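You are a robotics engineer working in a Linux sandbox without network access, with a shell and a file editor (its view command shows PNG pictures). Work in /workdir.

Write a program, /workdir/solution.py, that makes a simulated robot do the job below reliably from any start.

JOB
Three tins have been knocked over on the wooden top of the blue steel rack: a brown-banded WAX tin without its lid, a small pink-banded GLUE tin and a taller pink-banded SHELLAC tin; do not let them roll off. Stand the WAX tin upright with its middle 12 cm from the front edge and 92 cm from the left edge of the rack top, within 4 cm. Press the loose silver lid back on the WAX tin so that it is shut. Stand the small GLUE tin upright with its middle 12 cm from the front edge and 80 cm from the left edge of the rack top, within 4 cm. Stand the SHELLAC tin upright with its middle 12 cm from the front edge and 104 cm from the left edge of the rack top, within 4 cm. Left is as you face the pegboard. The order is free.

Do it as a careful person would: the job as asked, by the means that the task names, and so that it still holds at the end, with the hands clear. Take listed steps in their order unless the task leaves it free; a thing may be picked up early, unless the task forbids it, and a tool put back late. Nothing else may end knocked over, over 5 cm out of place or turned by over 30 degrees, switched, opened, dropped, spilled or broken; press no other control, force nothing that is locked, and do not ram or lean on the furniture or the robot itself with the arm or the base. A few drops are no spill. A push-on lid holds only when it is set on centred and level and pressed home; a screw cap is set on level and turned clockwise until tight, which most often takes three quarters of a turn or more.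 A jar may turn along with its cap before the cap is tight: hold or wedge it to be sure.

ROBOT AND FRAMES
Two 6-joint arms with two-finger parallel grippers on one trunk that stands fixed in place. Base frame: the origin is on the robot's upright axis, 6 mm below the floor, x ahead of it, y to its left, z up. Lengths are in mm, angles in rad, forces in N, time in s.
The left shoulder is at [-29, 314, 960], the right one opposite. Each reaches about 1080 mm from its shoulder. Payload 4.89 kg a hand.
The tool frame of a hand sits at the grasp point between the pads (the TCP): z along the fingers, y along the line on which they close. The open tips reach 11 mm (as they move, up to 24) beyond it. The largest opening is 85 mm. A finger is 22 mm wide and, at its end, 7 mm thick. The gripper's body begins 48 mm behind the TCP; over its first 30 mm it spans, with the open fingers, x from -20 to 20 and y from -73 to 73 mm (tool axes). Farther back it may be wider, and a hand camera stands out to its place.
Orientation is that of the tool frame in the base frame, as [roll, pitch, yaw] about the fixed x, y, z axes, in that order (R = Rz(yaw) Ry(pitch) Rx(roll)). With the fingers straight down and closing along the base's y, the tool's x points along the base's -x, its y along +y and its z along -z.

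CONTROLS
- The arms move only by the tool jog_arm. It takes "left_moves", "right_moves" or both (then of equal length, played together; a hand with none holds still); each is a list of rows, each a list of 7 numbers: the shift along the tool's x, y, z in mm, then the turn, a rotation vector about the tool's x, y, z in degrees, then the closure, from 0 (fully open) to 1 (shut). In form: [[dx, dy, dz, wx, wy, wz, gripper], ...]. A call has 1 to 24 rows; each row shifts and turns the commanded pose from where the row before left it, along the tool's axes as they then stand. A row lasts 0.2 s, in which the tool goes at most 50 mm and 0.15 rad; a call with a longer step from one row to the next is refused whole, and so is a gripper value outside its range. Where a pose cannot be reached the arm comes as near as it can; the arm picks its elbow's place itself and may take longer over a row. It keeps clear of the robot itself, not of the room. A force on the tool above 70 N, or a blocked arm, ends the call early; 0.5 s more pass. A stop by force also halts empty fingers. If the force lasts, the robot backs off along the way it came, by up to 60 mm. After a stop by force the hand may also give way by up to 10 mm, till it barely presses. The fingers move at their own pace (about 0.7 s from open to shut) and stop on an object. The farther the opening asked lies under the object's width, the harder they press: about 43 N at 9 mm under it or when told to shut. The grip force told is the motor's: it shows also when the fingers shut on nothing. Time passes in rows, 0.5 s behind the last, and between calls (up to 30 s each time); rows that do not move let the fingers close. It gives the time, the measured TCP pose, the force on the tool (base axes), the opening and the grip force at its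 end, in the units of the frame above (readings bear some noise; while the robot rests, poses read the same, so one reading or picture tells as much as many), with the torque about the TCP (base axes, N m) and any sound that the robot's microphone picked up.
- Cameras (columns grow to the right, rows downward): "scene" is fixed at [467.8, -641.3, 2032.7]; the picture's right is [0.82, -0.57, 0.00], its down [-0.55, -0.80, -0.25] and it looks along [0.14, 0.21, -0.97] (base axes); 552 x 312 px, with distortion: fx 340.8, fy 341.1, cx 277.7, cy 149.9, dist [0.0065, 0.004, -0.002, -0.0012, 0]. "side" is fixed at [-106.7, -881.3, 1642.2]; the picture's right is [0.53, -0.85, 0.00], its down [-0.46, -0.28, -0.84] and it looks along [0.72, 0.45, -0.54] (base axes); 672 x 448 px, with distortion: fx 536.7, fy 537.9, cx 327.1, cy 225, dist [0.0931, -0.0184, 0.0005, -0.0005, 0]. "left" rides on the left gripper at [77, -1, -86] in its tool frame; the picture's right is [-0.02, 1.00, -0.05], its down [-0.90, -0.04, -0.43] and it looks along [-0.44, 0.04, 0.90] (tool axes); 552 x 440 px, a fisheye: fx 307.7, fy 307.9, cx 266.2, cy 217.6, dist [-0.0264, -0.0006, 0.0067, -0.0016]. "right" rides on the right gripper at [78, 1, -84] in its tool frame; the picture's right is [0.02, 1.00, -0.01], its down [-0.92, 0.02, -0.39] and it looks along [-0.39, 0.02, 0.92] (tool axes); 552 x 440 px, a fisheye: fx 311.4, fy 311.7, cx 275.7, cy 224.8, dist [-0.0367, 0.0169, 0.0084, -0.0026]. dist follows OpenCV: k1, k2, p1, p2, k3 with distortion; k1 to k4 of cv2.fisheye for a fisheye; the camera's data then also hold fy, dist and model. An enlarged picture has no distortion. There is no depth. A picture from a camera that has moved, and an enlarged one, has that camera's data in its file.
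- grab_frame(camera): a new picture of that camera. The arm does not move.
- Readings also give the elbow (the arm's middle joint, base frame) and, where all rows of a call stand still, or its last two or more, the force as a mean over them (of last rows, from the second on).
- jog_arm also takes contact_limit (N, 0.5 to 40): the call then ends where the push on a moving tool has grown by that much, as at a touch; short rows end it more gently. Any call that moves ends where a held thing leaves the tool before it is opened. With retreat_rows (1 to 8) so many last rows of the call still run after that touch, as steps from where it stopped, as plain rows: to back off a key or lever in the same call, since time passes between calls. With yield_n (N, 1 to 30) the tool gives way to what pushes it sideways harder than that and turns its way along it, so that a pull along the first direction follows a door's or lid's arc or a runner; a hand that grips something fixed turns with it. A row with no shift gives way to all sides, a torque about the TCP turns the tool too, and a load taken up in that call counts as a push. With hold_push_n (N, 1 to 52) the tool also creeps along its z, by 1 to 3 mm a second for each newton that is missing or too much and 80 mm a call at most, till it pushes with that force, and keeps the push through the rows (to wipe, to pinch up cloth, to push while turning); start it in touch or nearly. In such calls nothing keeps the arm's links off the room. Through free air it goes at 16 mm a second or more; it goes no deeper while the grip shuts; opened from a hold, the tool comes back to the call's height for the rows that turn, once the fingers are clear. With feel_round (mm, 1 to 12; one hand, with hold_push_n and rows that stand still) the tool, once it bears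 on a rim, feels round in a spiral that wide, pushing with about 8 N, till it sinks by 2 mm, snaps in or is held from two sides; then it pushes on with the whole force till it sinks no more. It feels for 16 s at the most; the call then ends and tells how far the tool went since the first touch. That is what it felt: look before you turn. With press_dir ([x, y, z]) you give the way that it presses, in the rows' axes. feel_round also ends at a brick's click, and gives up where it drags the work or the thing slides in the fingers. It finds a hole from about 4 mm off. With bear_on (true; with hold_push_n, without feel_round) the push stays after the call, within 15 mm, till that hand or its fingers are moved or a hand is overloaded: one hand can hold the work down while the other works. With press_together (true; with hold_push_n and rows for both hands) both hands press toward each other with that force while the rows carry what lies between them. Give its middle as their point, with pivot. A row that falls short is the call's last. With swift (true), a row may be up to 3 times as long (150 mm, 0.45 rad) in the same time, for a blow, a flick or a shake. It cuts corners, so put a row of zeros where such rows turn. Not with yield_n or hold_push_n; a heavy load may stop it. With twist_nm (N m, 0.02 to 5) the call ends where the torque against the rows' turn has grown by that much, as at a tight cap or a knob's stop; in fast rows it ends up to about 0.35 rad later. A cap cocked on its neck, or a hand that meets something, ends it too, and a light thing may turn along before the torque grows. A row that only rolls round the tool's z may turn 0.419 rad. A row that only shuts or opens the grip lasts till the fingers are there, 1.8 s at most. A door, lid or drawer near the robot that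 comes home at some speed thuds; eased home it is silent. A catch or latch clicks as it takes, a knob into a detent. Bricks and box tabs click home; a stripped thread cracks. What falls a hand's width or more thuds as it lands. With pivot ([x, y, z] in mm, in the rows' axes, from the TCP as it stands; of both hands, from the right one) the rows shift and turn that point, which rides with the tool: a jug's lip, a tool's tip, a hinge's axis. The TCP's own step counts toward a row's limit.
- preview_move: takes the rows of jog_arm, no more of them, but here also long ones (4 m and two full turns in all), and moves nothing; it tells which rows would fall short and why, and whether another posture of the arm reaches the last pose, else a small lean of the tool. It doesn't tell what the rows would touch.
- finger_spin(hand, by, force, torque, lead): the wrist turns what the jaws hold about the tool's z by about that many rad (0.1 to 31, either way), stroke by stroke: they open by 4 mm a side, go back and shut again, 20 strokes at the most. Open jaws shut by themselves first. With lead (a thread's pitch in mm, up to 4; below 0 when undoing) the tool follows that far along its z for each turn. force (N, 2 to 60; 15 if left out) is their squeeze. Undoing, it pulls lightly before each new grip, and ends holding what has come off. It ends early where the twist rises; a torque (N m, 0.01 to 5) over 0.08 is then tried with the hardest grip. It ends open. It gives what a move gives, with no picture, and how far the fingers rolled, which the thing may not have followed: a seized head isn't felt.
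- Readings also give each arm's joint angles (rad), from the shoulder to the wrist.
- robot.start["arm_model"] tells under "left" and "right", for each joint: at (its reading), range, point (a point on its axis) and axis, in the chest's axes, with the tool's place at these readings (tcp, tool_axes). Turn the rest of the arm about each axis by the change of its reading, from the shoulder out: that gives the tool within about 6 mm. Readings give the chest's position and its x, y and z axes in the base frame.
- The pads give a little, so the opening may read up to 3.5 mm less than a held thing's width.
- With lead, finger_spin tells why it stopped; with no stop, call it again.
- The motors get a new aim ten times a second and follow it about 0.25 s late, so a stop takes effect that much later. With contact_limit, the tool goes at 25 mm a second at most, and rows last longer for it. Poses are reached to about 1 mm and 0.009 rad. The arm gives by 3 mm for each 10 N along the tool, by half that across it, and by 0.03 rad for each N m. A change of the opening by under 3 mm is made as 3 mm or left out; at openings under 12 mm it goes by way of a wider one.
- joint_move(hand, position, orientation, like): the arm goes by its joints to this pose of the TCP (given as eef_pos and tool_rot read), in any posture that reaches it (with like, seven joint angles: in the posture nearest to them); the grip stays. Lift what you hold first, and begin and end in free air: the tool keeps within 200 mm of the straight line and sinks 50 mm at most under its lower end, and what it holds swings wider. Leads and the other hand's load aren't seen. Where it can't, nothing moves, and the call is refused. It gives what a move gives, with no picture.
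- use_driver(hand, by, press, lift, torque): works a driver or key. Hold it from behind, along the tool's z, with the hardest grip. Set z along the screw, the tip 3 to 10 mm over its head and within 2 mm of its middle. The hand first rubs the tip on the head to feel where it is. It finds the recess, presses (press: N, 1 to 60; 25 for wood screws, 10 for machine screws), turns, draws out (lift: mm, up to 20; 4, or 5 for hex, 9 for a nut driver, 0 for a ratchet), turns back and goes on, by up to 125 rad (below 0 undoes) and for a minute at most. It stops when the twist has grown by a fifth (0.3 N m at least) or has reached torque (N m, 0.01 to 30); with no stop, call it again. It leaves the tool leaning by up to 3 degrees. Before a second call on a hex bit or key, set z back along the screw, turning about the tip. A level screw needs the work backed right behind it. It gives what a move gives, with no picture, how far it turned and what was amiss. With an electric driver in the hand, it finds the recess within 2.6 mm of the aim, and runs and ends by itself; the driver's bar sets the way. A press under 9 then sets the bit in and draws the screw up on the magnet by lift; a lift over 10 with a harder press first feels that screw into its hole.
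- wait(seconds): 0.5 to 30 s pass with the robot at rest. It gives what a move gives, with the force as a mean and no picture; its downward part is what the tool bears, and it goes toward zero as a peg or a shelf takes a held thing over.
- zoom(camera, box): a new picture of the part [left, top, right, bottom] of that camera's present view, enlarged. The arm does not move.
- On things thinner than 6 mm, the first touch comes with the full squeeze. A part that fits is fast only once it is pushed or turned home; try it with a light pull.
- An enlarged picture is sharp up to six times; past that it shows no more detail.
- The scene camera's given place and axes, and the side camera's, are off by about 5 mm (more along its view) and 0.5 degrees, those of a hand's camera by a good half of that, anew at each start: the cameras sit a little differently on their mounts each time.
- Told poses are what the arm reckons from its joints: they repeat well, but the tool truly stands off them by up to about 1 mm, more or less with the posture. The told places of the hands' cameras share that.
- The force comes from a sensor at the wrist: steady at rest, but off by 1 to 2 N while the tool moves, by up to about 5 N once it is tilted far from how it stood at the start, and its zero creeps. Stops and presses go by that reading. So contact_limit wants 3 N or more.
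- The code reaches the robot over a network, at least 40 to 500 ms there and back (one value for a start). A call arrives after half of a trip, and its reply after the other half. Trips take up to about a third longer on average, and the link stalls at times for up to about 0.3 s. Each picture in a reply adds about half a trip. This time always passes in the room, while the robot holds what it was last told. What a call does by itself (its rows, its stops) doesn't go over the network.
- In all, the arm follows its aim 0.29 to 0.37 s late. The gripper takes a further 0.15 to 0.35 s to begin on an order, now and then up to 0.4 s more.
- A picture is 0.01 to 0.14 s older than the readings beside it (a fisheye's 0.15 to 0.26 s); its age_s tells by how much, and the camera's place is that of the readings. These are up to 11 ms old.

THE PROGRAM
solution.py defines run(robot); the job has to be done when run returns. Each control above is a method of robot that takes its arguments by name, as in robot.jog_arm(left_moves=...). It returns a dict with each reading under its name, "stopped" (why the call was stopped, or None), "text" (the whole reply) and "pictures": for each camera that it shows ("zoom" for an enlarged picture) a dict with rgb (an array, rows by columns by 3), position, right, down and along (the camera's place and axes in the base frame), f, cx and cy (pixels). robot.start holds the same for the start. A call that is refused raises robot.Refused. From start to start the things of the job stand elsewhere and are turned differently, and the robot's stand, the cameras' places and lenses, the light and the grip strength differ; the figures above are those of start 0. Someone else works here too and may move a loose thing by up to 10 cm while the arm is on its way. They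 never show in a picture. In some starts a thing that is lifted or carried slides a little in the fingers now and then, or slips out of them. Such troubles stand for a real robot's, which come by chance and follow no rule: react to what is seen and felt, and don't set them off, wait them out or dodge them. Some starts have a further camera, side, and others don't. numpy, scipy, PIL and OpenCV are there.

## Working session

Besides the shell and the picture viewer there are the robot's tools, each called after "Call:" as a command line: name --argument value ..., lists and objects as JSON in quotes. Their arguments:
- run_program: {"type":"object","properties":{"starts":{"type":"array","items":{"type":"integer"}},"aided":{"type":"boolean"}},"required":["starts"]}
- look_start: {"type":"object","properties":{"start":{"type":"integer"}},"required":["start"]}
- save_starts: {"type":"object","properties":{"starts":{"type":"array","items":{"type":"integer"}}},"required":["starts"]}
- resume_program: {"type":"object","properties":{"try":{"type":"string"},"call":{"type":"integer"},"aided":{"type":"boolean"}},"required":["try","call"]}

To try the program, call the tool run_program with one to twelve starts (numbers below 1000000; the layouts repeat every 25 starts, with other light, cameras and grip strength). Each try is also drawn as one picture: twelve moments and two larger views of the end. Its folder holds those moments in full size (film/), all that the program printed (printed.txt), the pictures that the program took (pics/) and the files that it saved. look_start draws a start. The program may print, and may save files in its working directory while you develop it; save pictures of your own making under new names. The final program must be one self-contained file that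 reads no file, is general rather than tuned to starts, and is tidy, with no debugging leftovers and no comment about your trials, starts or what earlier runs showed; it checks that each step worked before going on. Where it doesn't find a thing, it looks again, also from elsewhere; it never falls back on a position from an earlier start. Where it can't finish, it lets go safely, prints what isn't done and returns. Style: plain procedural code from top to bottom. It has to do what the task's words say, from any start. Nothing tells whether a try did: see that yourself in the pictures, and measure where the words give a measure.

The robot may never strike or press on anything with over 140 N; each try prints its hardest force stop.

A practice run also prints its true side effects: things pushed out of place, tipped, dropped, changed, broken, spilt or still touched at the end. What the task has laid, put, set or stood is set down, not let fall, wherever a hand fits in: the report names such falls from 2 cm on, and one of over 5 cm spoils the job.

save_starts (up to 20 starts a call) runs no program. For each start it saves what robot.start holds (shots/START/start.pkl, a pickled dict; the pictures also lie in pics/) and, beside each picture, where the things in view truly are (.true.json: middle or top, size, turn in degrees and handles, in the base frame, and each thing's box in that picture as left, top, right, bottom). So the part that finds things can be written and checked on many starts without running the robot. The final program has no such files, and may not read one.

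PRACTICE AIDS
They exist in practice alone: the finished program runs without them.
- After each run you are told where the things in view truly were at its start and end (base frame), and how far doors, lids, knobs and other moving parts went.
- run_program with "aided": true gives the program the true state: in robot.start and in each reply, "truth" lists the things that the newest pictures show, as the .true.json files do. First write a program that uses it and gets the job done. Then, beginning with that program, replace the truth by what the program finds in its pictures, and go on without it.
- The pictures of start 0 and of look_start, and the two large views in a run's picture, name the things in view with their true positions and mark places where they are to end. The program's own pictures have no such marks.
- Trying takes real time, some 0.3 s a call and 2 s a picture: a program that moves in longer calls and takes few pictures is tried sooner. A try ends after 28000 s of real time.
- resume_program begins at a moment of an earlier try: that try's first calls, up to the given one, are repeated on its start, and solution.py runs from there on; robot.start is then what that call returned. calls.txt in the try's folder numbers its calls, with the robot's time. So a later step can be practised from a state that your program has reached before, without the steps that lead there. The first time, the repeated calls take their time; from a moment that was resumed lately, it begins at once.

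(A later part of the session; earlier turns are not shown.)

```bash
cd /workdir && wc -l src/* && cat build.py ed.py && cat src/10_head.py src/20_geom.py src/30_coll.py
```

```text
   58 src/10_head.py
  129 src/20_geom.py
  106 src/30_coll.py
  111 src/40_move.py
  130 src/50_cam.py
  179 src/60_fit.py
  283 src/70_find.py
   87 src/75_look.py
  267 src/80_plan.py
  292 src/90_act.py
 1642 total
import sys,glob
parts=sorted(glob.glob('/workdir/src/[0-9]*.py'))
txt=''.join(open(p).read() for p in parts)
open('/workdir/lib.py','w').write(txt)
for extra in sys.argv[1:]: txt+='\n\n'+open(extra).read()
open('/workdir/solution.py','w').write(txt)
import re,glob
def sub(old,new):
    hits=[f for f in sorted(glob.glob('/workdir/src/*.py')) if old in open(f).read()]
    assert len(hits)==1 and open(hits[0]).read().count(old)==1,(old,hits)
    t=open(hits[0]).read(); open(hits[0],'w').write(t.replace(old,new))
def func(name,new):
    for f in sorted(glob.glob('/workdir/src/*.py')):
        t=open(f).read(); m=re.search(r'^def '+name+r'\(.*?(?=\n\n\n|\n*\Z)',t,re.S|re.M)
        if m:
            new=new.strip('\n'); a=m.start()-(0 if new else 3)
            open(f,'w').write(t[:a]+new+t[m.end():]); return
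    raise KeyError(name)
"""Stand three tins on their places on the rack top and press the lid onto the WAX tin.

Lengths are in mm. Poses are 4 x 4 matrices. Unless a name says otherwise they are given in the
rack frame: origin at the top's front left corner, x along the front edge, y toward the
pegboard, z up. The dict `job` carries the robot, its latest readings and all that was seen.
"""
import itertools

import cv2
import numpy as np
from scipy import ndimage
from scipy.optimize import least_squares
from scipy.spatial.transform import Rotation

HANDS = ("left", "right")
X, Y, Z = np.eye(3)

# The arms: foot of the right one in the base frame (the left is its mirror image) and links.
ARM_FOOT = np.array([60.0, -420.0, 960.0])
UPPER_ARM, FOREARM, WRIST_ASIDE, WRIST_LINK, TOOL_LENGTH = 425.0, 392.0, 134.0, 100.0, 242.0
JOINT_LOW = np.array([-2.2, -1.3, 0.12, -1.1, 0.3, -2.98])
JOINT_HIGH = np.array([2.2, 1.9, 2.7, 4.1, 2.84, 2.98])
FULL_OPENING = 85.0

# Where the hand waits before a grip, how high things are carried, how low the pads go beside the lid.
STAND_OFF, CARRY_HEIGHT, PAD_OVER_TOP, LID_HOVER = 75.0, 25.0, 5.0, 20.0

# How far one stroke of a fingertip rolls a lying tin, and how high over the tin it sets out.
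ROLL_STEP, ROLL_HOVER = 24.0, 10.0

# The furniture: the rack top, and the shelves that overhang its back.
RACK_LENGTH, RACK_DEPTH = 1690.0, 360.0
SHELF_FRONT, SHELF_UNDERSIDE = 230.0, 185.0
RACK_HEIGHT_ABOUT = 815.0

# The tins: radius, height of the body, height of the lid and colour of the band.
TINS = {"wax": (33.5, 120.5, 19.0, "brown"), "glue": (30.7, 73.0, 12.0, "pink"), "shellac": (33.7, 108.0, 17.5, "pink")}
LID_RADIUS, LID_HEIGHT = 34.1, 19.0
CARTON_HALVES = ((85.0, 68.0, 38.0), (115.0, 92.0, 53.0))
GOALS = {"glue": (800.0, 120.0), "wax": (920.0, 120.0), "shellac": (1040.0, 120.0)}

# From where to where a hand camera looks to see the whole top.
SURVEY = (((150, -150, 420), (150, 100, 0)), ((480, -110, 420), (600, 130, 30)),
          ((700, 40, 470), (720, 120, 30)), ((880, -130, 400), (820, 130, 30)),
          ((1080, 30, 450), (1150, 120, 0)), ((1300, -110, 400), (1280, 130, 0)))

# The share of a thing's outline that has to lie on edges in the pictures.
GOOD_MATCH = 0.53

# Mean and spread of lightness, red over green and green over blue, as logs relative to the wood.
MATERIALS = {"wood": ((0.05, 0.0, 0.0), (0.4, 0.037, 0.052)),
             "metal": ((-0.2, -0.09, -0.2), (0.25, 0.05, 0.065)),
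             "paper": ((0.25, -0.09, -0.19), (0.25, 0.05, 0.06)),
             "pink": ((0.0, 0.26, -0.29), (0.35, 0.11, 0.09)),
             "brown": ((-0.75, 0.14, -0.04), (0.26, 0.065, 0.11)),
             "carton": ((-0.1, 0.09, 0.13), (0.35, 0.05, 0.06)),
             "yellow": ((-0.3, 0.1, 0.8), (0.4, 0.1, 0.18)),
             "blue": ((0.0, -0.23, -0.38), (0.35, 0.06, 0.08))}


# ---------------------------------------------------------------- geometry

def unit(v):
    return v / (np.linalg.norm(v, axis=-1, keepdims=True) + 1e-12)


def dot(a, b):
    return (a * b).sum(-1)


def turn(axis, angle):
    """Rotation matrices about an axis, one for each angle."""
    vectors = np.asarray(angle, float)[..., None] * axis
    return Rotation.from_rotvec(vectors.reshape(-1, 3)).as_matrix().reshape(vectors.shape + (3,))


def make_pose(rotation, position):
    rotation, position = np.asarray(rotation, float), np.asarray(position, float)
    pose = np.zeros(np.broadcast_shapes(rotation.shape[:-2], position.shape[:-1]) + (4, 4))
    pose[..., :3, :3], pose[..., :3, 3], pose[..., 3, 3] = rotation, position, 1
    return pose


def shift(offset):
    return make_pose(np.eye(3), offset)


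def inverse(pose):
    back = np.swapaxes(pose[..., :3, :3], -1, -2)
    return make_pose(back, -(back @ pose[..., :3, 3:])[..., 0])


def transform(pose, points):
    return points @ np.swapaxes(pose[..., :3, :3], -1, -2) + pose[..., None, :3, 3]


def frame(z_axis, x_hint):
    """The rotation with this z axis whose x axis is nearest to the hint."""
    z_axis = unit(z_axis)
    y_axis = unit(np.cross(z_axis, x_hint))
    return np.stack([np.cross(y_axis, z_axis), y_axis, z_axis + 0 * y_axis], -1)


def pose_step(start, end):
    """Shift and rotation vector from one pose to another, in the axes of the first."""
    step = inverse(start) @ end
    return step[:3, 3], Rotation.from_matrix(step[:3, :3]).as_rotvec()


def straight(start, end, stride, swing=0.12):
    """Poses after `start` on the straight way to `end`, at most stride mm and swing rad apart."""
    offset, spin = pose_step(start, end)
    count = int(max(np.linalg.norm(offset) / stride, np.linalg.norm(spin) / swing)) + 1
    share = np.arange(1, count + 1) / count
    return start @ make_pose(turn(spin, share), share[:, None] * offset)


def grid(*axes):
    return np.stack(np.meshgrid(*axes, indexing="ij"), -1).reshape(-1, len(axes)).astype(float)


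def climb(score, start, spread, rounds=8, count=120):
    """Improve parameters by sampling ever more closely round the best ones."""
    random = np.random.default_rng(0)
    best, spread = np.array(start, float), np.array(spread, float)
    for _ in range(rounds):
        tries = best + spread * random.normal(size=(count, len(best)))
        elite = tries[np.argsort(-score(tries))[:count // 10]]
        best, spread = elite.mean(0), 0.4 * spread + 0.6 * elite.std(0)
    return best, score(best[None])[0]


# ---------------------------------------------------------------- arm kinematics

def mirror(hand):
    return np.diag([1.0, -1.0 if hand == "left" else 1.0, 1.0, 1.0])


def arm_plane(yaw):
    """Directions along and across the upright plane in which an arm bends."""
    zero = np.zeros_like(yaw)
    return (np.stack([np.cos(yaw), np.sin(yaw), zero], -1),
            np.stack([-np.sin(yaw), np.cos(yaw), zero], -1))


def solve_joints(job, hand, poses):
    """Joint angles for tool poses, and whether they are well within the joints' ranges."""
    tool = mirror(hand) @ job["rack"] @ poses @ mirror(hand)
    tool_x, tool_z = tool[..., :3, 0], tool[..., :3, 2]
    wrist = tool[..., :3, 3] - TOOL_LENGTH * tool_z - ARM_FOOT
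    radius = np.maximum(np.hypot(wrist[..., 0], wrist[..., 1]), WRIST_ASIDE)
    yaw = np.arctan2(wrist[..., 1], wrist[..., 0]) - np.arcsin(WRIST_ASIDE / radius)
    along, across = arm_plane(yaw)
    link = unit(np.cross(tool_z, across))
    fore_end = wrist - WRIST_LINK * link
    out, up = dot(fore_end, along), fore_end[..., 2]
    cosine = (out ** 2 + up ** 2 - UPPER_ARM ** 2 - FOREARM ** 2) / (2 * UPPER_ARM * FOREARM)
    elbow = np.arccos(np.clip(cosine, -1, 1))
    shoulder = np.arctan2(out, up) - np.arctan2(FOREARM * np.sin(elbow),
                                                UPPER_ARM + FOREARM * np.cos(elbow))
    pitch = shoulder + elbow + np.arctan2(link[..., 2], dot(link, along))
    pitch = (pitch + 1.5) % (2 * np.pi) - 1.5
    bend = np.arccos(np.clip(dot(tool_z, across), -1, 1))
    roll = np.arctan2(dot(tool_x, np.cross(link, tool_z)), -dot(tool_x, link))
    joints = np.stack([yaw, shoulder, elbow, pitch, bend, roll], -1)
    return joints, ((joints > JOINT_LOW) & (joints < JOINT_HIGH)).all(-1) & (radius > 190)


def arm_links(job, hand, joints):
    """Tool poses for joint angles, and the links as (one end, other end, radius, ball count)."""
    yaw, shoulder, elbow, pitch, bend, roll = (joints[..., i, None] for i in range(6))
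    along, across = arm_plane(yaw[..., 0])
    knee = ARM_FOOT + UPPER_ARM * (np.sin(shoulder) * along + np.cos(shoulder) * Z)
    fore_end = knee + FOREARM * (np.sin(shoulder + elbow) * along + np.cos(shoulder + elbow) * Z)
    link = np.cos(shoulder + elbow - pitch) * along - np.sin(shoulder + elbow - pitch) * Z
    corner = fore_end + WRIST_ASIDE * across
    tool_z = np.cos(bend) * across + np.sin(bend) * np.cross(across, link)
    tool_x = np.sin(roll) * np.cross(link, tool_z) - np.cos(roll) * link
    tool = make_pose(frame(tool_z, tool_x), corner + WRIST_LINK * link + TOOL_LENGTH * tool_z)
    links = [(ARM_FOOT + 138 * across, knee + 138 * across, 66, 6),
             (knee + 7 * across, fore_end + 7 * across, 52, 9),
             (fore_end - 20 * across, corner, 48, 4),
             (corner - 25 * link, corner + 60 * link, 48, 3)]
    to_rack = inverse(job["rack"]) @ mirror(hand)
    centres = np.concatenate([np.linspace(a, b, n, axis=-2) for a, b, _, n in links], -2)
    radii = np.concatenate([np.full(n, float(r)) for _, _, r, n in links])
    return to_rack @ tool @ mirror(hand), transform(to_rack, centres), radii


# ---------------------------------------------------------------- clearance

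def cylinder(pose, radius, height, margin=0.0):
    """A cylinder; its rings are the edges that run round it, as height, radius and step in tone."""
    rings = [(z, radius, np.zeros(3)) for z in (-height / 2, height / 2)]
    return {"pose": pose, "half": np.array([radius, height / 2]), "margin": margin,
            "rings": rings, "outline": cylinder_outline}


def box(pose, low, high, margin=0.0):
    low, high = np.array(low, float), np.array(high, float)
    return {"pose": pose @ shift((low + high) / 2), "half": (high - low) / 2, "margin": margin,
            "outline": box_outline}


def distance_to(solid, points):
    """Signed distance of points from a cylinder or a box."""
    back = solid["pose"][:3, :3].T
    spans = np.abs(back @ points.reshape(-1, 3).T - back @ solid["pose"][:3, 3:])
    if len(solid["half"]) == 2:
        spans = np.array([np.sqrt(spans[0] ** 2 + spans[1] ** 2), spans[2]])
    over = spans - solid["half"][:, None]
    return (np.sqrt((np.maximum(over, 0) ** 2).sum(0)) + np.minimum(over.max(0), 0)).reshape(points.shape[:-1])


def tip_reach(opening):
    return np.interp(opening, [0, 42, 68, FULL_OPENING], [24, 22, 17, 11])


def hand_balls(opening):
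    """The hand as balls in the tool frame, in rows of x, y, z and radius."""
    gap, tip = opening / 2, tip_reach(opening)
    finger = [(7.5, gap + 3.5, tip - 3.5, 3.5), (2.5, gap + 3.5, tip - 3.5, 3.5),
              (4.5, gap + 7, tip - 12, 7), (4.5, gap + 7, tip - 22, 7), (4.5, gap + 7, tip - 33, 7),
              (10, gap + 10, tip - 47, 10), (6, gap + 23, tip - 52, 9),
              (6, gap / 2 + 41, tip / 2 - 67, 9), (6, 59, -83, 9),
              (8, 14, -61, 13), (20, 20, -108, 11)]
    finger += [(x, 12.7 + share * (gap - 5), share * (tip + 32) - 76.6, 5)
               for x, share in ((5, 0.8), (14, 0.8), (14, 0.6))]
    balls = [(sx * x, sy * y, z, r) for x, y, z, r in finger for sx in (-1, 1) for sy in (-1, 1)]
    body = [(0, 22, -83, 21), (-41, 6, -95, 17), (-41, 6, -110, 17), (80, 6, -99, 25)]
    balls += [(x, sy * y, z, r) for x, y, z, r in body for sy in (-1, 1)]
    balls += [(0, 0, -68, 20), (52, 0, -116, 12), (0, 0, -258, 48)]
    balls += [(0, 0, z, 40) for z in (-130, -155, -180, -205, -230)]
    return np.array(balls, float)


def shelves():
    return box(np.eye(4), [-200, SHELF_FRONT, SHELF_UNDERSIDE], [RACK_LENGTH + 200, 900, 1500], 8)


def furniture():
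    """The rack top first; then what lies below it, the pegboard and the shelves."""
    rack, end = np.eye(4), RACK_LENGTH
    return [box(rack, [0, -3, -900], [end, RACK_DEPTH, 0]),
            box(rack, [-600, -900, -900], [end + 600, 0, -90]),
            box(rack, [-600, RACK_DEPTH, -900], [end + 600, 900, 1500], 10),
            shelves(),
            box(rack, [-200, SHELF_FRONT, 450], [end + 200, 900, 1500], 30)]


def clearance(job, hand, poses, opening, solids):
    """For each tool pose, the least distance of hand and arm from the solids and the robot.

    Poses that are out of reach count as -100. The joint angles come second.
    """
    joints, reachable = solve_joints(job, hand, poses)
    gaps = np.full(reachable.shape, -100.0)
    if not reachable.any():
        return gaps, joints
    _, arm, arm_radii = arm_links(job, hand, joints[reachable])
    balls = hand_balls(opening)
    centres = np.concatenate([transform(poses[reachable], balls[:, :3]), arm], -2)
    radii = np.concatenate([balls[:, 3], arm_radii + 8])
    gap = np.full(len(centres), 100.0)
    for solid in solids:
        gap = np.minimum(gap, (distance_to(solid, centres) - radii).min(-1) - solid["margin"])
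    coarse = (radii > 24) | (np.arange(len(radii)) < 2)
    centres, radii = centres[:, coarse], np.maximum(radii[coarse], 25)
    base = inverse(job["rack"])
    for solid in (box(base, [-110, -540, 0], [170, 540, 800]), box(base, [-85, -30, 0], [-20, 30, 1900])):
        gap = np.minimum(gap, (distance_to(solid, centres) - radii).min(-1) - 15)
    other = other_hand(hand)
    other_tool, other_arm, _ = arm_links(job, other, joints_now(job, other))
    other_hand_line = transform(other_tool, np.outer([-20, -90, -170, -250], Z))
    for point in np.concatenate([other_arm[::2], other_hand_line]):
        gap = np.minimum(gap, (np.linalg.norm(centres - point, axis=-1) - radii).min(-1) - 95)
    gaps[reachable] = gap
    return gaps, joints


def path_clearance(job, hand, poses, opening, solids):
    """The clearances along a path; they count as -100 where the arm would have to flip."""
    gaps, joints = clearance(job, hand, poses, opening, solids)
    gaps[1:][np.abs(np.diff(joints, axis=0)).max(-1) > 0.6] = -100
    return gaps


def others_than(job, name):
    return [solid for key, solid in job["things"].items() if key != name]


def surroundings(job, without=None):
    return furniture() + others_than(job, without)
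```

```bash
cd /workdir && cat src/40_move.py src/80_plan.py
```

```text
# ---------------------------------------------------------------- moving

def other_hand(hand):
    return HANDS[hand == "left"]


def tool_now(job, hand):
    state = job["state"]
    rotation = Rotation.from_euler("xyz", state[hand + "_tool_rot"]).as_matrix()
    return inverse(job["rack"]) @ make_pose(rotation, state[hand + "_eef_pos"])


def joints_now(job, hand):
    return solve_joints(job, hand, tool_now(job, hand))[0]


def opening_now(job, hand):
    return job["state"][hand + "_opening"]


def jog(job, hand, rows, **options):
    """Play rows of shifts and turns with the present grip; tell whether all of them ran."""
    closure = float(np.clip(1 - job["opening"][hand] / FULL_OPENING, 0, 1))
    rows = [[float(value) for value in row] + [closure] for row in rows]
    for first in range(0, len(rows), 24):
        job["state"] = job["robot"].jog_arm(**{hand + "_moves": rows[first:first + 24]}, **options)
        job["heard"] += job["state"].get("heard") or ""
        if job["state"]["stopped"]:
            return False
    return True


def follow(job, hand, poses, stride=40.0, swing=0.13, **options):
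    """Move the tool through the poses, by at most stride mm and swing rad a row."""
    poses = np.array([tool_now(job, hand), *poses])
    steps = [pose_step(a, b) for a, b in zip(poses, poses[1:])]
    effort = [max(np.linalg.norm(d) / stride, np.linalg.norm(w) / swing, 1e-6) for d, w in steps]
    clock = np.concatenate([[0], np.cumsum(effort)])
    pace = np.concatenate([[0.5], np.ones(int(clock[-1])), [0.5]])
    rows, last = [], poses[0]
    for moment in np.cumsum(pace) * clock[-1] / pace.sum():
        leg = min(np.searchsorted(clock, moment), len(steps)) - 1
        share = (moment - clock[leg]) / effort[leg]
        pose = poses[leg] @ make_pose(turn(steps[leg][1], share), share * steps[leg][0])
        offset, spin = pose_step(last, pose)
        rows.append([*offset, *np.degrees(spin)])
        last = pose
    return jog(job, hand, rows, **options)


def distance_left(job, hand, pose):
    return np.linalg.norm((tool_now(job, hand) - pose)[:3, 3])


def set_grip(job, hand, opening):
    job["opening"][hand] = opening
    jog(job, hand, np.zeros((3, 6)))


def load_on(job, hand):
    """The weight that the wrist feels, in N."""
    jog(job, hand, np.zeros((3, 6)))
    return -job["state"][hand + "_wrist_force"][2]


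def joint_line(job, hand, start, end):
    count = int(np.abs(end - start).max() / 0.04) + 2
    return arm_links(job, hand, np.linspace(start, end, count))[0]


def free_path(job, hand, goal):
    """Tool poses that take the empty hand to the goal clear of everything, or None."""
    solids, opening = surroundings(job), job["opening"][hand]
    ends = np.array([tool_now(job, hand), goal])
    end_gaps, (start, end) = clearance(job, hand, ends, opening, solids)

    def clear(poses):
        away = np.linalg.norm(poses[:, None, :3, 3] - ends[:, :3, 3], axis=-1)
        needed = np.minimum(35, (end_gaps - 3 + 0.1 * away).min(-1))
        return (clearance(job, hand, poses, opening, solids)[0] >= needed).all()

    random = np.random.default_rng(0)
    for attempt in range(200):
        stops = [start, end]
        if attempt:
            backed = shift(random.uniform([-120, -180, 20], [40, 0, 200], (2, 3))) @ ends
            stops[1:1] = np.clip(solve_joints(job, hand, backed)[0], JOINT_LOW + 0.05, JOINT_HIGH - 0.05)
        if attempt > 30:
            middle = (stops[1] + stops[2]) / 2 + random.normal(0, 0.3, 6)
            stops.insert(2, np.clip(middle, JOINT_LOW + 0.05, JOINT_HIGH - 0.05))
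        poses = np.concatenate([joint_line(job, hand, a, b) for a, b in zip(stops, stops[1:])])
        if clear(poses):
            return poses
    return None


def travel(job, hand, goal):
    poses = free_path(job, hand, goal)
    return poses is not None and follow(job, hand, poses) and distance_left(job, hand, goal) < 10


def rest_pose(job, hand):
    """High above the arm's own side of the trunk, with the fingers down."""
    return inverse(job["rack"]) @ mirror(hand) @ make_pose(frame(-Z, -X), [350, -330, 1290]) @ mirror(hand)


def park(job, hand):
    goal = rest_pose(job, hand)
    return distance_left(job, hand, goal) < 20 or travel(job, hand, goal)


# ---------------------------------------------------------------- planning a move

def ways_to_hold_tin(solid):
    """Tool poses, in a tin's own frame, that grip its body across the axis; and what each costs."""
    radius, half = solid["half"]
    tip, own = tip_reach(2 * radius), dict(solid, pose=np.eye(4))
    palm = np.vstack([hand_balls(2 * radius), hand_balls(FULL_OPENING)])
    palm = palm[palm[:, 2] < -32]
    keep_off = palm[:, 3] + np.interp(palm[:, 2], [-55, -35], [4, 0])
    axis = np.outer(np.arange(-half, half), Z)
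    holds, costs = [], []
    for lean, side in itertools.product(np.radians(range(0, 181, 15)), (1, -1)):
        rotation = turn(Y, -lean) @ frame(-Z, side * X)
        for level in np.arange(half - 12, 11 - half, -8):
            for back in (0, 4, 8):
                hold = make_pose(rotation, level * Z) @ shift(-back * Z)
                if (distance_to(own, transform(hold, palm[:, :3])) > keep_off).all():
                    x, _, z = transform(inverse(hold), axis).T
                    touched = axis[(np.abs(x) < 11) & (z < tip) & (z > tip - 37), 2]
                    on_body = touched < solid["lid_from"] - 3
                    if on_body.sum() >= 12:
                        holds.append(hold)
                        costs.append(3 * max(0, 22 - on_body.sum()) + 12 * (~on_body).sum()
                                     + 0.5 * abs(touched.mean() - 5) + 2.5 * back)
                    break
    return np.array(holds), np.array(costs)


def ways_to_hold_lid(most_lean):
    """Likewise for the lid. The more the camera leans over it, the more it hides what is below."""
    leans = np.radians(range(-45, most_lean + 1, 15))
    rise = np.abs(np.sin(leans))[:, None]
    pad_ends = (PAD_OVER_TOP - LID_HEIGHT / 2 + 11 * rise) * Z + 8 * np.outer(np.sin(leans), X)
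    holds = make_pose(turn(Y, -leans) @ frame(-Z, -X), pad_ends)
    return backed_off(holds, tip_reach(2 * LID_RADIUS)), np.maximum(-100 * leans, 200 * leans)


def backed_off(poses, distance=STAND_OFF):
    return poses @ shift(-np.multiply.outer(distance, Z))


def access_cost(job, hand, name, poses):
    """What it costs to reach straight in to each pose that grips a thing, and the opening for it."""
    width, solids = 2 * job["things"][name]["half"][0], surroundings(job, name)
    slant = np.abs(poses[:, 2, 1])
    best, openings = np.full(len(poses), np.inf), np.zeros(len(poses))
    for opening, extra in ((FULL_OPENING, 0), (width + 9, 30)):
        gaps, strain = np.full(len(poses), 100.0), np.zeros(len(poses))
        gaps[(best < 40) | (slant > 0.72) | (poses[:, 2, 2] > 0.1)] = -100
        for distance in np.array([0, 1, 0.2, 0.45, 0.7]) * STAND_OFF:
            left = gaps > 0
            gap, joints = clearance(job, hand, backed_off(poses[left], distance), opening, solids)
            gaps[left] = np.minimum(gaps[left], gap)
            spare = np.minimum(joints - JOINT_LOW, JOINT_HIGH - joints)
            strain[left] = np.maximum(strain[left], np.maximum(0, 0.35 - spare).sum(-1))
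        cost = np.where(gaps > 0, 500 / (np.clip(gaps, 0, 25) + 2) + 120 * strain + extra, np.inf)
        openings[cost < best] = opening
        best = np.minimum(best, cost)
    return best + 250 * slant ** 2, openings


def thing_gaps(solid, poses, solids):
    """How far a cylinder in each of the poses is from each of the solids."""
    radius, half = solid["half"]
    angles, levels = grid(np.arange(24) * np.pi / 12, np.linspace(-half, half, int(half / 9) + 2)).T
    points = transform(poses, radius * arm_plane(angles)[0] + np.outer(levels, Z))
    return np.stack([distance_to(other, points).min(-1) - other["margin"] for other in solids], -1)


def route_poses(solid, start, end, stops):
    """Poses of a thing carried to just above its end pose, and the length of that way.

    Each stop between gives x, y, the height of the thing's underside and the share of its turn.
    """
    spin = pose_step(start, end)[1]
    route = np.array([[*start[:2, 3], underside(solid, start), 0], *stops,
                      [*end[:2, 3], underside(solid, end) + CARRY_HEIGHT, 1]])
    legs = np.diff(route, axis=0) * [1, 1, 1, 70 * np.linalg.norm(spin)]
    clock = np.cumsum([0, *np.linalg.norm(legs, axis=-1) + 1e-3])
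    x, y, height, share = (np.interp(np.linspace(0, clock[-1], 40), clock, c) for c in route.T)
    poses = make_pose(start[:3, :3] @ turn(spin, share), np.column_stack([x, y, 0 * x]))
    poses[:, 2, 3] = height - underside(solid, poses)
    return poses, clock[-1]


def carry_path(job, move, start, rounds):
    """A clear way for the held thing, or None. It is improved for at least so many rounds.

    Good ways are short and low, and keep the thing upright and away from the front edge.
    """
    solid, solids = job["things"][move["name"]], surroundings(job, move["name"])

    def judged(stops):
        path, length = route_poses(solid, start, move["end"], stops)
        hand_gaps = path_clearance(job, move["hand"], path @ move["hold"], 2 * solid["half"][0], solids)
        gaps = np.column_stack([thing_gaps(solid, path, solids), hand_gaps])
        lack = np.maximum(0, np.clip(np.minimum(gaps[0], gaps[-1]) - 1.5, -15, 5) - gaps).max()
        risk = (1 + gaps[:, 0] / 40 + 2 * np.hypot(*path[:, :2, 2].T) + np.maximum(0, 80 - path[:, 1, 3]) / 15
                + np.minimum(np.maximum(0, CARRY_HEIGHT - gaps) ** 2 / 50, 40).sum(-1))
        return length * risk.mean() + 100 * lack + 1e4 * (lack > 0), lack == 0, stops, path

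    shares = np.array([0, 0.4, 0.8])
    heights = np.array([underside(solid, pose) for pose in (start, start, move["end"])])
    places = start[:2, 3] + np.outer(shares, (move["end"] - start)[:2, 3])
    best = judged(np.column_stack([places, heights + CARRY_HEIGHT, shares]))
    random = np.random.default_rng(0)
    for done in range(rounds + 6):
        _, is_clear, stops, path = best
        if is_clear and done >= rounds:
            return path
        spread = np.array([40, 40, 40, 0.3]) * (1.0, 0.4)[done % 2]
        steps = random.normal(0, spread, (20, 3, 4)) * (random.random((20, 3, 4)) < 0.4)
        tries = np.clip(stops + steps, [0, -80, 8, 0], [RACK_LENGTH, RACK_DEPTH, 300, 1])
        best = min(best, *map(judged, tries), key=lambda result: result[0])
    return None


def spun(poses, count):
    """Each pose at so many turns about its own axis."""
    return (poses[:, None] @ make_pose(turn(Z, np.arange(count) * 2 * np.pi / count), np.zeros(3))).reshape(-1, 4, 4)


def plan_move(job, name, ways, targets, target_costs):
    """The cheapest way for one hand to take a thing to one of the target poses, or None."""
    if len(targets) == 0:
        return None
    solid, (holds, hold_costs) = job["things"][name], ways
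    starts, ends = spun(solid["pose"][None], 72 if is_lying(solid) else 36), spun(targets, 18)
    grips = starts @ holds[:, None]
    picks = []
    for hand in HANDS:
        costs, openings = np.reshape(access_cost(job, hand, name, grips.reshape(-1, 4, 4)), (2, len(holds), -1))
        for failed in job["failed grips"]:
            costs += 150 * (np.abs((grips - failed) / [0.4, 0.4, 0.4, 25]).max((2, 3)) < 1)
        picks += zip(costs + hold_costs[:, None], openings, holds, [hand] * len(holds))
    best, lowest, tried = None, 1e4, 0
    for pick_costs, pick_openings, hold, hand in sorted(picks, key=lambda pick: pick[0].min()):
        if pick_costs.min() + target_costs.min() > lowest + 10 or tried == 12:
            break
        put_costs, put_openings = access_cost(job, hand, name, ends @ hold)
        pick_joints, put_joints = (solve_joints(job, hand, poses @ hold)[0] for poses in (starts, ends))
        total = (pick_costs[:, None] + put_costs + np.repeat(target_costs, 18)
                 + 8 * np.linalg.norm(pick_joints[:, None] - put_joints, axis=-1))
        i, k = np.unravel_index(total.argmin(), total.shape)
        if total[i, k] < lowest - 5:
            move = {"cost": total[i, k], "name": name, "hand": hand, "hold": hold, "start": starts[i],
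                    "end": ends[k], "openings": (pick_openings[i], put_openings[k])}
            tried += 1
            if carry_path(job, move, starts[i], 0) is not None:
                best, lowest = move, total[i, k]
    return best


def room_at(job, name, poses):
    """How much room a thing would have beside it at each pose on the top."""
    return thing_gaps(job["things"][name], poses, surroundings(job, name)[1:]).min(-1)


def is_placed(job, name):
    solid = job["things"].get(name)
    return (solid is not None and is_upright(solid) and underside(solid, solid["pose"]) < 12
            and np.linalg.norm(solid["pose"][:2, 3] - GOALS[name]) < 30)


def ways_to_hold(job, name):
    return ways_to_hold_lid(45) if name == "lid" else ways_to_hold_tin(job["things"][name])


def plan_to_goal(job, name):
    """Plan to put the lid on its tin, or a tin on its place (a little beside it, if need be)."""
    if name == "lid":
        return plan_move(job, name, ways_to_hold_lid(15), lid_seat(job)[None], np.zeros(1))
    offsets = np.vstack([np.zeros(3), 20 * arm_plane(np.arange(6) * np.pi / 3)[0]])
    targets = shift([*GOALS[name], job["things"][name]["half"][1]] + offsets)
    room = room_at(job, name, targets)
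    costs = 3 * np.linalg.norm(offsets, axis=-1) + 6 * np.maximum(0, 18 - room)
    return plan_move(job, name, ways_to_hold(job, name), targets[room > 5], costs[room > 5])


def awkwardness(job, name, poses):
    """How bad each pose is as a halfway place for a thing, for itself and for the other tins."""
    cost = 0.3 * np.linalg.norm(poses[:, :2, 3] - GOALS.get(name, GOALS["wax"]), axis=-1)
    cost += 100 * (1 - poses[:, 2, 2]) + 80 * np.maximum(poses[:, 1, 2], -0.6)
    cost += 2 * np.maximum(0, poses[:, 1, 3] - 130)
    for other in GOALS:
        if other != name and other in job["things"] and not is_placed(job, other):
            for spot, reach in ((GOALS[other], 85), (job["things"][other]["pose"][:2, 3], 140)):
                cost += 7 * np.maximum(0, reach - np.linalg.norm(poses[:, :2, 3] - spot, axis=-1))
    return cost


def plan_to_ease(job, name):
    """Plan to put a thing, standing or lying, where it is easier to take."""
    solid = job["things"][name]
    headings = [] if name == "lid" else np.arange(12) * np.pi / 6
    stances = [(0, 0)] + [(heading, np.pi / 2) for heading in headings]
    spots = grid(np.arange(680, 1260, 30), (75, 125))
    targets = resting_poses(solid, np.array([(*spot, *stance, 0) for stance in stances for spot in spots]))
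    costs = np.where(room_at(job, name, targets) > 22, awkwardness(job, name, targets), np.inf)
    rank = costs.reshape(len(stances), -1).argsort().argsort().ravel()
    better = costs < awkwardness(job, name, solid["pose"][None]) - 20
    better &= rank < np.where(targets[:, 2, 2] > 0.5, 8, 3)
    return plan_move(job, name, ways_to_hold(job, name), targets[better], costs[better] + 100)


def plan_to_make_way(job, name, blocked):
    """Plan to stand a thing aside, if it is where the hand has to be in the blocked move."""
    solid = job["things"][name]
    lanes = [box(blocked[key] @ blocked["hold"], [-60, -80, -360], [90, 80, 60]) for key in ("start", "end")]
    if thing_gaps(solid, solid["pose"][None], lanes).min() > 0:
        return None
    targets = shift(grid(np.arange(680, 1320, 30), (55, 100, 145, 190), [solid["half"][1]]))
    targets = targets[(room_at(job, name, targets) > 18) & (thing_gaps(solid, targets, lanes).min(-1) > 0)]
    costs = awkwardness(job, name, targets)
    best = costs.argsort()[:16]
    return plan_move(job, name, ways_to_hold(job, name), targets[best], costs[best])


def stroke_clearance(job, hand, name, poses, step):
    """How much room the hand has to roll a tin by a step, setting out from each of the poses."""
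    solid, solids = job["things"][name], surroundings(job, name)
    gaps = np.full(len(poses), 25.0)
    for done in (0 * step, step):
        tin, above = dict(solid, pose=shift(done) @ solid["pose"]), shift(2 * done) @ poses
        gaps[clearance(job, hand, above, 0, [tin])[0] < ROLL_HOVER - 3] = 0
        for tools, opening in ((shift(-ROLL_HOVER * Z) @ above, 0), (above, 0),
                               (backed_off(above, 35), 0), (backed_off(above), FULL_OPENING)):
            left = gaps > 0
            gaps[left] = np.minimum(gaps[left], clearance(job, hand, tools[left], opening, solids)[0])
    return gaps


def plan_to_roll(job, name):
    """Plan to roll a lying tin toward the open by one stroke of a fingertip, or None."""
    solid = job["things"][name]
    start = solid["pose"]
    if not is_lying(solid) or underside(solid, start) > 12:
        return None
    steps = np.outer([0, 1, -1], ROLL_STEP * unit(np.cross(Z, start[:3, 2])))
    ends = shift(steps) @ start
    room = room_at(job, name, ends)
    merit = np.minimum(room, 25) / 2 - np.maximum(np.abs(ends[:, 1, 3] - 120), 50)
    choice = np.argmax(merit - 100 * (room < min(room[0], 3)) + [1, 0, 0])
    if choice == 0:
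        return None
    heading, lean, roll = np.radians(grid(range(0, 360, 15), (0, 30, 50, 62, 70, 78, 86), range(0, 360, 30))).T
    rotations = turn(Z, heading) @ turn(Y, lean) @ frame(-Z, X) @ turn(Z, roll)
    tips = grid((-11, 11), (-7, 7), [tip_reach(0)]) @ np.swapaxes(rotations, 1, 2)
    lowest = tips[np.arange(len(tips)), tips[..., 2].argmin(1)]
    poses = make_pose(rotations, start[:3, 3] + (solid["half"][0] + ROLL_HOVER) * Z - steps[choice] / 2 - lowest)
    gaps = np.array([stroke_clearance(job, hand, name, poses, steps[choice]) for hand in HANDS])
    side, best = np.unravel_index(gaps.argmax(), gaps.shape)
    if gaps.max() <= 0:
        return None
    return {"cost": 220 + 500 / (gaps.max() + 2), "name": name, "hand": HANDS[side], "openings": (0, 0),
            "hold": inverse(start) @ poses[best], "start": start, "end": ends[choice]}


def cheapest(moves):
    return min(filter(None, moves), key=lambda move: move["cost"], default=None)


def lid_seat(job):
    wax = job["things"]["wax"]
    return shift(wax["pose"][:3, 3] + (wax["half"][1] + LID_HEIGHT / 2) * Z)
```

```bash
cd /workdir && cat src/90_act.py
```

```text
# ---------------------------------------------------------------- handling

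def is_holding(job, move):
    return -14 < opening_now(job, move["hand"]) - 2 * job["things"][move["name"]]["half"][0] < 3


def close_in(job, move):
    """Bring the hand up to a thing, looking on the way whether all is still as it was."""
    hand, name = move["hand"], move["name"]
    job["things"][name]["pose"] = move["start"]
    park(job, other_hand(hand))
    path = free_path(job, hand, backed_off(move["start"] @ move["hold"]))
    if path is None:
        job["failed grips"].append(move["start"] @ move["hold"])
        return False
    wary = job["failures"].count(name) < 3
    near = np.argmax(np.linalg.norm((path - path[-1])[:, :3, 3], axis=-1) < 80)
    if not follow(job, hand, path[:near + 1], 30) or wary and not is_unchanged(job, take_view(job, hand)):
        return False
    arrived = follow(job, hand, path[near:], 20)
    set_grip(job, hand, move["openings"][0])
    for distance in STAND_OFF - np.array([0, 20, 35]):
        aim = backed_off(job["things"][name]["pose"] @ move["hold"], distance)
        arrived = arrived and follow(job, hand, [aim], 5, contact_limit=5)
        view = take_view(job, hand)
        if not arrived or not confirm(job, view, name) or wary and not is_unchanged(job, view):
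            follow(job, hand, path[near:][::-1], 20)
            set_grip(job, hand, FULL_OPENING)
            return False
    return True


def reach_in(job, move):
    """Go the last bit to a thing, gently; tell whether the hand got there."""
    aim = job["things"][move["name"]]["pose"] @ move["hold"]
    follow(job, move["hand"], [aim], 4, contact_limit=5)
    return distance_left(job, move["hand"], aim) < 5


def pick_up(job, move):
    """Grip the thing before the hand; tell whether the fingers hold it."""
    hand = move["hand"]
    move["tare"] = load_on(job, hand)
    if reach_in(job, move):
        set_grip(job, hand, 0)
        if is_holding(job, move):
            return True
    job["failed grips"].append(move["start"] @ move["hold"])
    let_go(job, hand, move["openings"][0])
    return False


def let_go(job, hand, opening):
    """Open the fingers and draw the hand back as far as there is room."""
    set_grip(job, hand, opening)
    path = backed_off(tool_now(job, hand), np.linspace(0, STAND_OFF, 16))
    gaps = clearance(job, hand, path, opening, furniture())[0]
    follow(job, hand, path[np.minimum.accumulate(gaps) >= min(gaps[0], 0) - 5], 12)
    set_grip(job, hand, FULL_OPENING)


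def lower(job, hand, depth):
    """Go down until something bears the hand or its load, twice at the same height."""
    bottom = shift(-depth * Z) @ tool_now(job, hand)
    for _ in range(6):
        height = tool_now(job, hand)[2, 3]
        if follow(job, hand, [bottom], 2, contact_limit=4):
            return False
        if height - tool_now(job, hand)[2, 3] < 2:
            break
    return True


def carry(job, move):
    """Take the held thing to just above its end pose, making up for any slide in the fingers."""
    hand, name = move["hand"], move["name"]
    for _ in range(5):
        hold, ends = move["hold"], spun(move["end"][None], 36)
        costs = access_cost(job, hand, name, ends @ hold)[0] + 60 * (1 - ends[:, :3, 0] @ move["end"][:3, 0])
        move["end"] = ends[costs.argmin()]
        path = carry_path(job, move, tool_now(job, hand) @ inverse(hold), 12)
        if path is None:
            return False
        arrived = follow(job, hand, path @ hold, 20, 0.08)
        if not is_holding(job, move) or not (arrived or "left the tool" in job["state"]["stopped"]):
            return False
        look_in_hand(job, take_view(job, hand), move)
        slide, swing = pose_step(inverse(hold), inverse(move["hold"]))
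        if arrived and np.linalg.norm(slide) < 8 and np.linalg.norm(swing) < 0.07:
            break
    return arrived


def put_down(job, move):
    """Lower the held thing until it rests and let go of it; tell whether it stays as it was put."""
    hand, solid = move["hand"], job["things"][move["name"]]
    pose = tool_now(job, hand) @ inverse(move["hold"])
    rests = lower(job, hand, underside(solid, pose) + 10)
    pose = tool_now(job, hand) @ inverse(move["hold"])
    axis = pose[:3, 2] * (Z if abs(pose[2, 2]) > 0.7 else X + Y)
    solid["pose"] = make_pose(frame(axis, pose[:3, 0]), pose[:3, 3])
    let_go(job, hand, move["openings"][1])
    return rests and confirm(job, take_view(job, hand), move["name"])


def give_up(job, move):
    """Put the held thing back where it was taken; if it is lost, take the hand away upward."""
    hand = move["hand"]
    move.update(end=move["start"], openings=move["openings"][::-1])
    if is_holding(job, move):
        carry(job, move)
    if is_holding(job, move):
        put_down(job, move)
    else:
        let_go(job, hand, opening_now(job, hand))


def centre_lid(job, move):
    """Bring the held lid level and centred just above the tin's rim, going by both in one picture."""
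    hand = move["hand"]
    for _ in range(5):
        view = take_view(job, hand)
        if not look_in_hand(job, view, move) or not confirm(job, view, "wax"):
            return False
        lid = job["things"]["lid"]["pose"]
        aim = make_pose(frame(Z, lid[:3, 0]), lid_seat(job)[:3, 3] + LID_HOVER * Z)
        if np.linalg.norm((aim - lid)[:3, 3] * [1, 1, 0.2]) < 0.8 and lid[2, 2] > np.cos(0.025):
            break
        if not follow(job, hand, [aim @ move["hold"]], 6, 0.04):
            return False
    return is_holding(job, move)


def has_snapped(job):
    return "snap" in job["heard"] or "click" in job["heard"]


def press_down(job, hand, force, stroke=np.zeros(3)):
    """Press straight down, also through a stroke. The arm gives most along the tool."""
    axes = tool_now(job, hand)[:3, :3]
    count = 24 if stroke.any() else 10
    jog(job, hand, [[*stroke @ axes / count, 0, 0, 0]] * count,
        hold_push_n=force, press_dir=unit(-axes[2] * [0.5, 0.5, 1]).tolist())


def press_home(job, move):
    """Press the lid that rests on the tin, harder if need be; tell whether it was heard to snap."""
    hand = move["hand"]
    press_down(job, hand, 22)
    press_down(job, hand, 2)
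    if has_snapped(job):
        return True
    tool = tool_now(job, hand)
    fingertips = tip_reach(0) * Z - np.clip(40 * tool[2, 0], -10, 10) * X
    above = make_pose(tool[:3, :3], lid_seat(job)[:3, 3] + (LID_HEIGHT / 2 + 15) * Z) @ shift(-fingertips)
    set_grip(job, hand, FULL_OPENING)
    if follow(job, hand, [above], 10):
        set_grip(job, hand, 0)
        if lower(job, hand, 25):
            press_down(job, hand, 52)
            press_down(job, hand, 2)
        follow(job, hand, [above], 6)
    return has_snapped(job)


def put_lid_on(job, move):
    """Set the held lid on the WAX tin and press it home; tell whether that shut the tin."""
    hand = move["hand"]
    job["heard"] = ""
    tin_hangs_on = move["start"][2, 3] > TINS["wax"][1] and load_on(job, hand) - move["tare"] > 3
    if not (tin_hangs_on or centre_lid(job, move)) or not lower(job, hand, CARRY_HEIGHT + 8):
        give_up(job, move)
        return False
    job["shut"] = press_home(job, move) or tin_hangs_on
    let_go(job, hand, FULL_OPENING)
    job["things"]["lid"]["pose"] = lid_seat(job)
    if job["shut"]:
        pose = shift(LID_HEIGHT / 2 * Z) @ job["things"]["wax"]["pose"]
        job["things"]["wax"].update(appearance("wax", True)[0], pose=pose)
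        del job["things"]["lid"]
    return job["shut"] and confirm(job, take_view(job, hand), "wax")


def roll(job, move):
    """Roll the lying tin before the hand under a fingertip; tell whether it went along."""
    hand, solid = move["hand"], job["things"][move["name"]]
    step = (move["end"] - move["start"])[:3, 3]
    touches = reach_in(job, move) and lower(job, hand, ROLL_HOVER + 10)
    if touches:
        press_down(job, hand, 6, 2 * step)
        solid["pose"] = shift(step) @ solid["pose"]
        follow(job, hand, [shift(ROLL_HOVER * Z) @ tool_now(job, hand)], 2)
    let_go(job, hand, 0)
    return touches and confirm(job, take_view(job, hand), move["name"])


def make_move(job, move):
    """Carry out a planned move; tell whether it went as planned."""
    if not close_in(job, move):
        return False
    if move["openings"] == (0, 0):
        return roll(job, move)
    if not pick_up(job, move):
        return False
    if not carry(job, move):
        give_up(job, move)
        return False
    onto_tin = move["name"] == "lid" and move["end"][2, 3] > LID_HEIGHT
    return put_lid_on(job, move) if onto_tin else put_down(job, move)


# ---------------------------------------------------------------- the job

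def left_to_do(job):
    return [name for name in GOALS if not is_placed(job, name)] + ([] if job["shut"] else ["lid"])


def best_step(job, name):
    """The best move for a thing, or None; and a guess at what it takes to finish with the thing."""
    move = direct = plan_to_goal(job, name)
    if not direct or direct["cost"] > 220:
        move = cheapest([direct, plan_to_ease(job, name), plan_to_roll(job, name)])
    return move, move["cost"] + 200 * (move is not direct) if move else 3000


def movable_now(job):
    """The things that are in view and whose turn may come next."""
    return [name for name in left_to_do(job)
            if name in job["things"] and (name != "lid" or is_placed(job, "wax"))]


def clearing_moves(job, name):
    """Moves that take a tin or the lid out of the way of a thing that can't be moved."""
    others = [other for other in (*TINS, "lid") if other != name and other in job["things"]]
    for group in [[other] for other in others] + [others]:
        rest = {key: solid for key, solid in job["things"].items() if key not in group}
        if name != "lid" or "wax" in rest:
            blocked = best_step(dict(job, things=rest), name)[0]
            yield from (plan_to_make_way(job, other, blocked) for other in group if blocked)


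def next_move(job):
    """The move that is easiest, counting what it leaves to do and earlier failures; or None."""
    def outlook(move):
        name = move["name"]
        after = dict(job, things={**job["things"], name: dict(job["things"][name], pose=move["end"])})
        later = sum(best_step(after, other)[1] for other in movable_now(after) if other in TINS)
        return 1.2 * move["cost"] + later + 150 * job["failures"].count(name) ** 2

    moves = []
    for name in movable_now(job):
        move = best_step(job, name)[0]
        if move:
            moves.append(move)
        elif job["undone"] < 4:
            moves += filter(None, clearing_moves(job, name))
    return min(moves, key=outlook) if len(moves) > 1 else cheapest(moves)


def work(job):
    """Survey the top and move things until a fresh survey shows the job done."""
    idle = 0
    while idle < 3 and job["surveys"] < 15:
        idle += 1
        if not survey(job):
            continue
        if not left_to_do(job):
            return
        for _ in range(12):
            move = next_move(job)
            if not move:
                break
            idle = 0
            job["undone"] += move["name"] not in left_to_do(job)
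            if not make_move(job, move):
                job["failures"].append(move["name"])
                break


def run(robot):
    job = {"robot": robot, "state": robot.start, "rack": np.eye(4), "rack match": 0.0, "things": {},
           "opening": dict.fromkeys(HANDS, FULL_OPENING), "heard": "", "shut": False, "surveys": 0,
           "undone": 0, "failures": [], "failed grips": []}
    job["mount"] = {hand: find_mount(job, hand, robot.start["pictures"][hand]) for hand in HANDS}
    if find_rack(job):
        work(job)
        for hand in HANDS:
            park(job, hand)
    for name in left_to_do(job):
        print("Not done:", "the WAX tin is not shut." if name == "lid" else f"the {name.upper()} tin is not on its place.")
```

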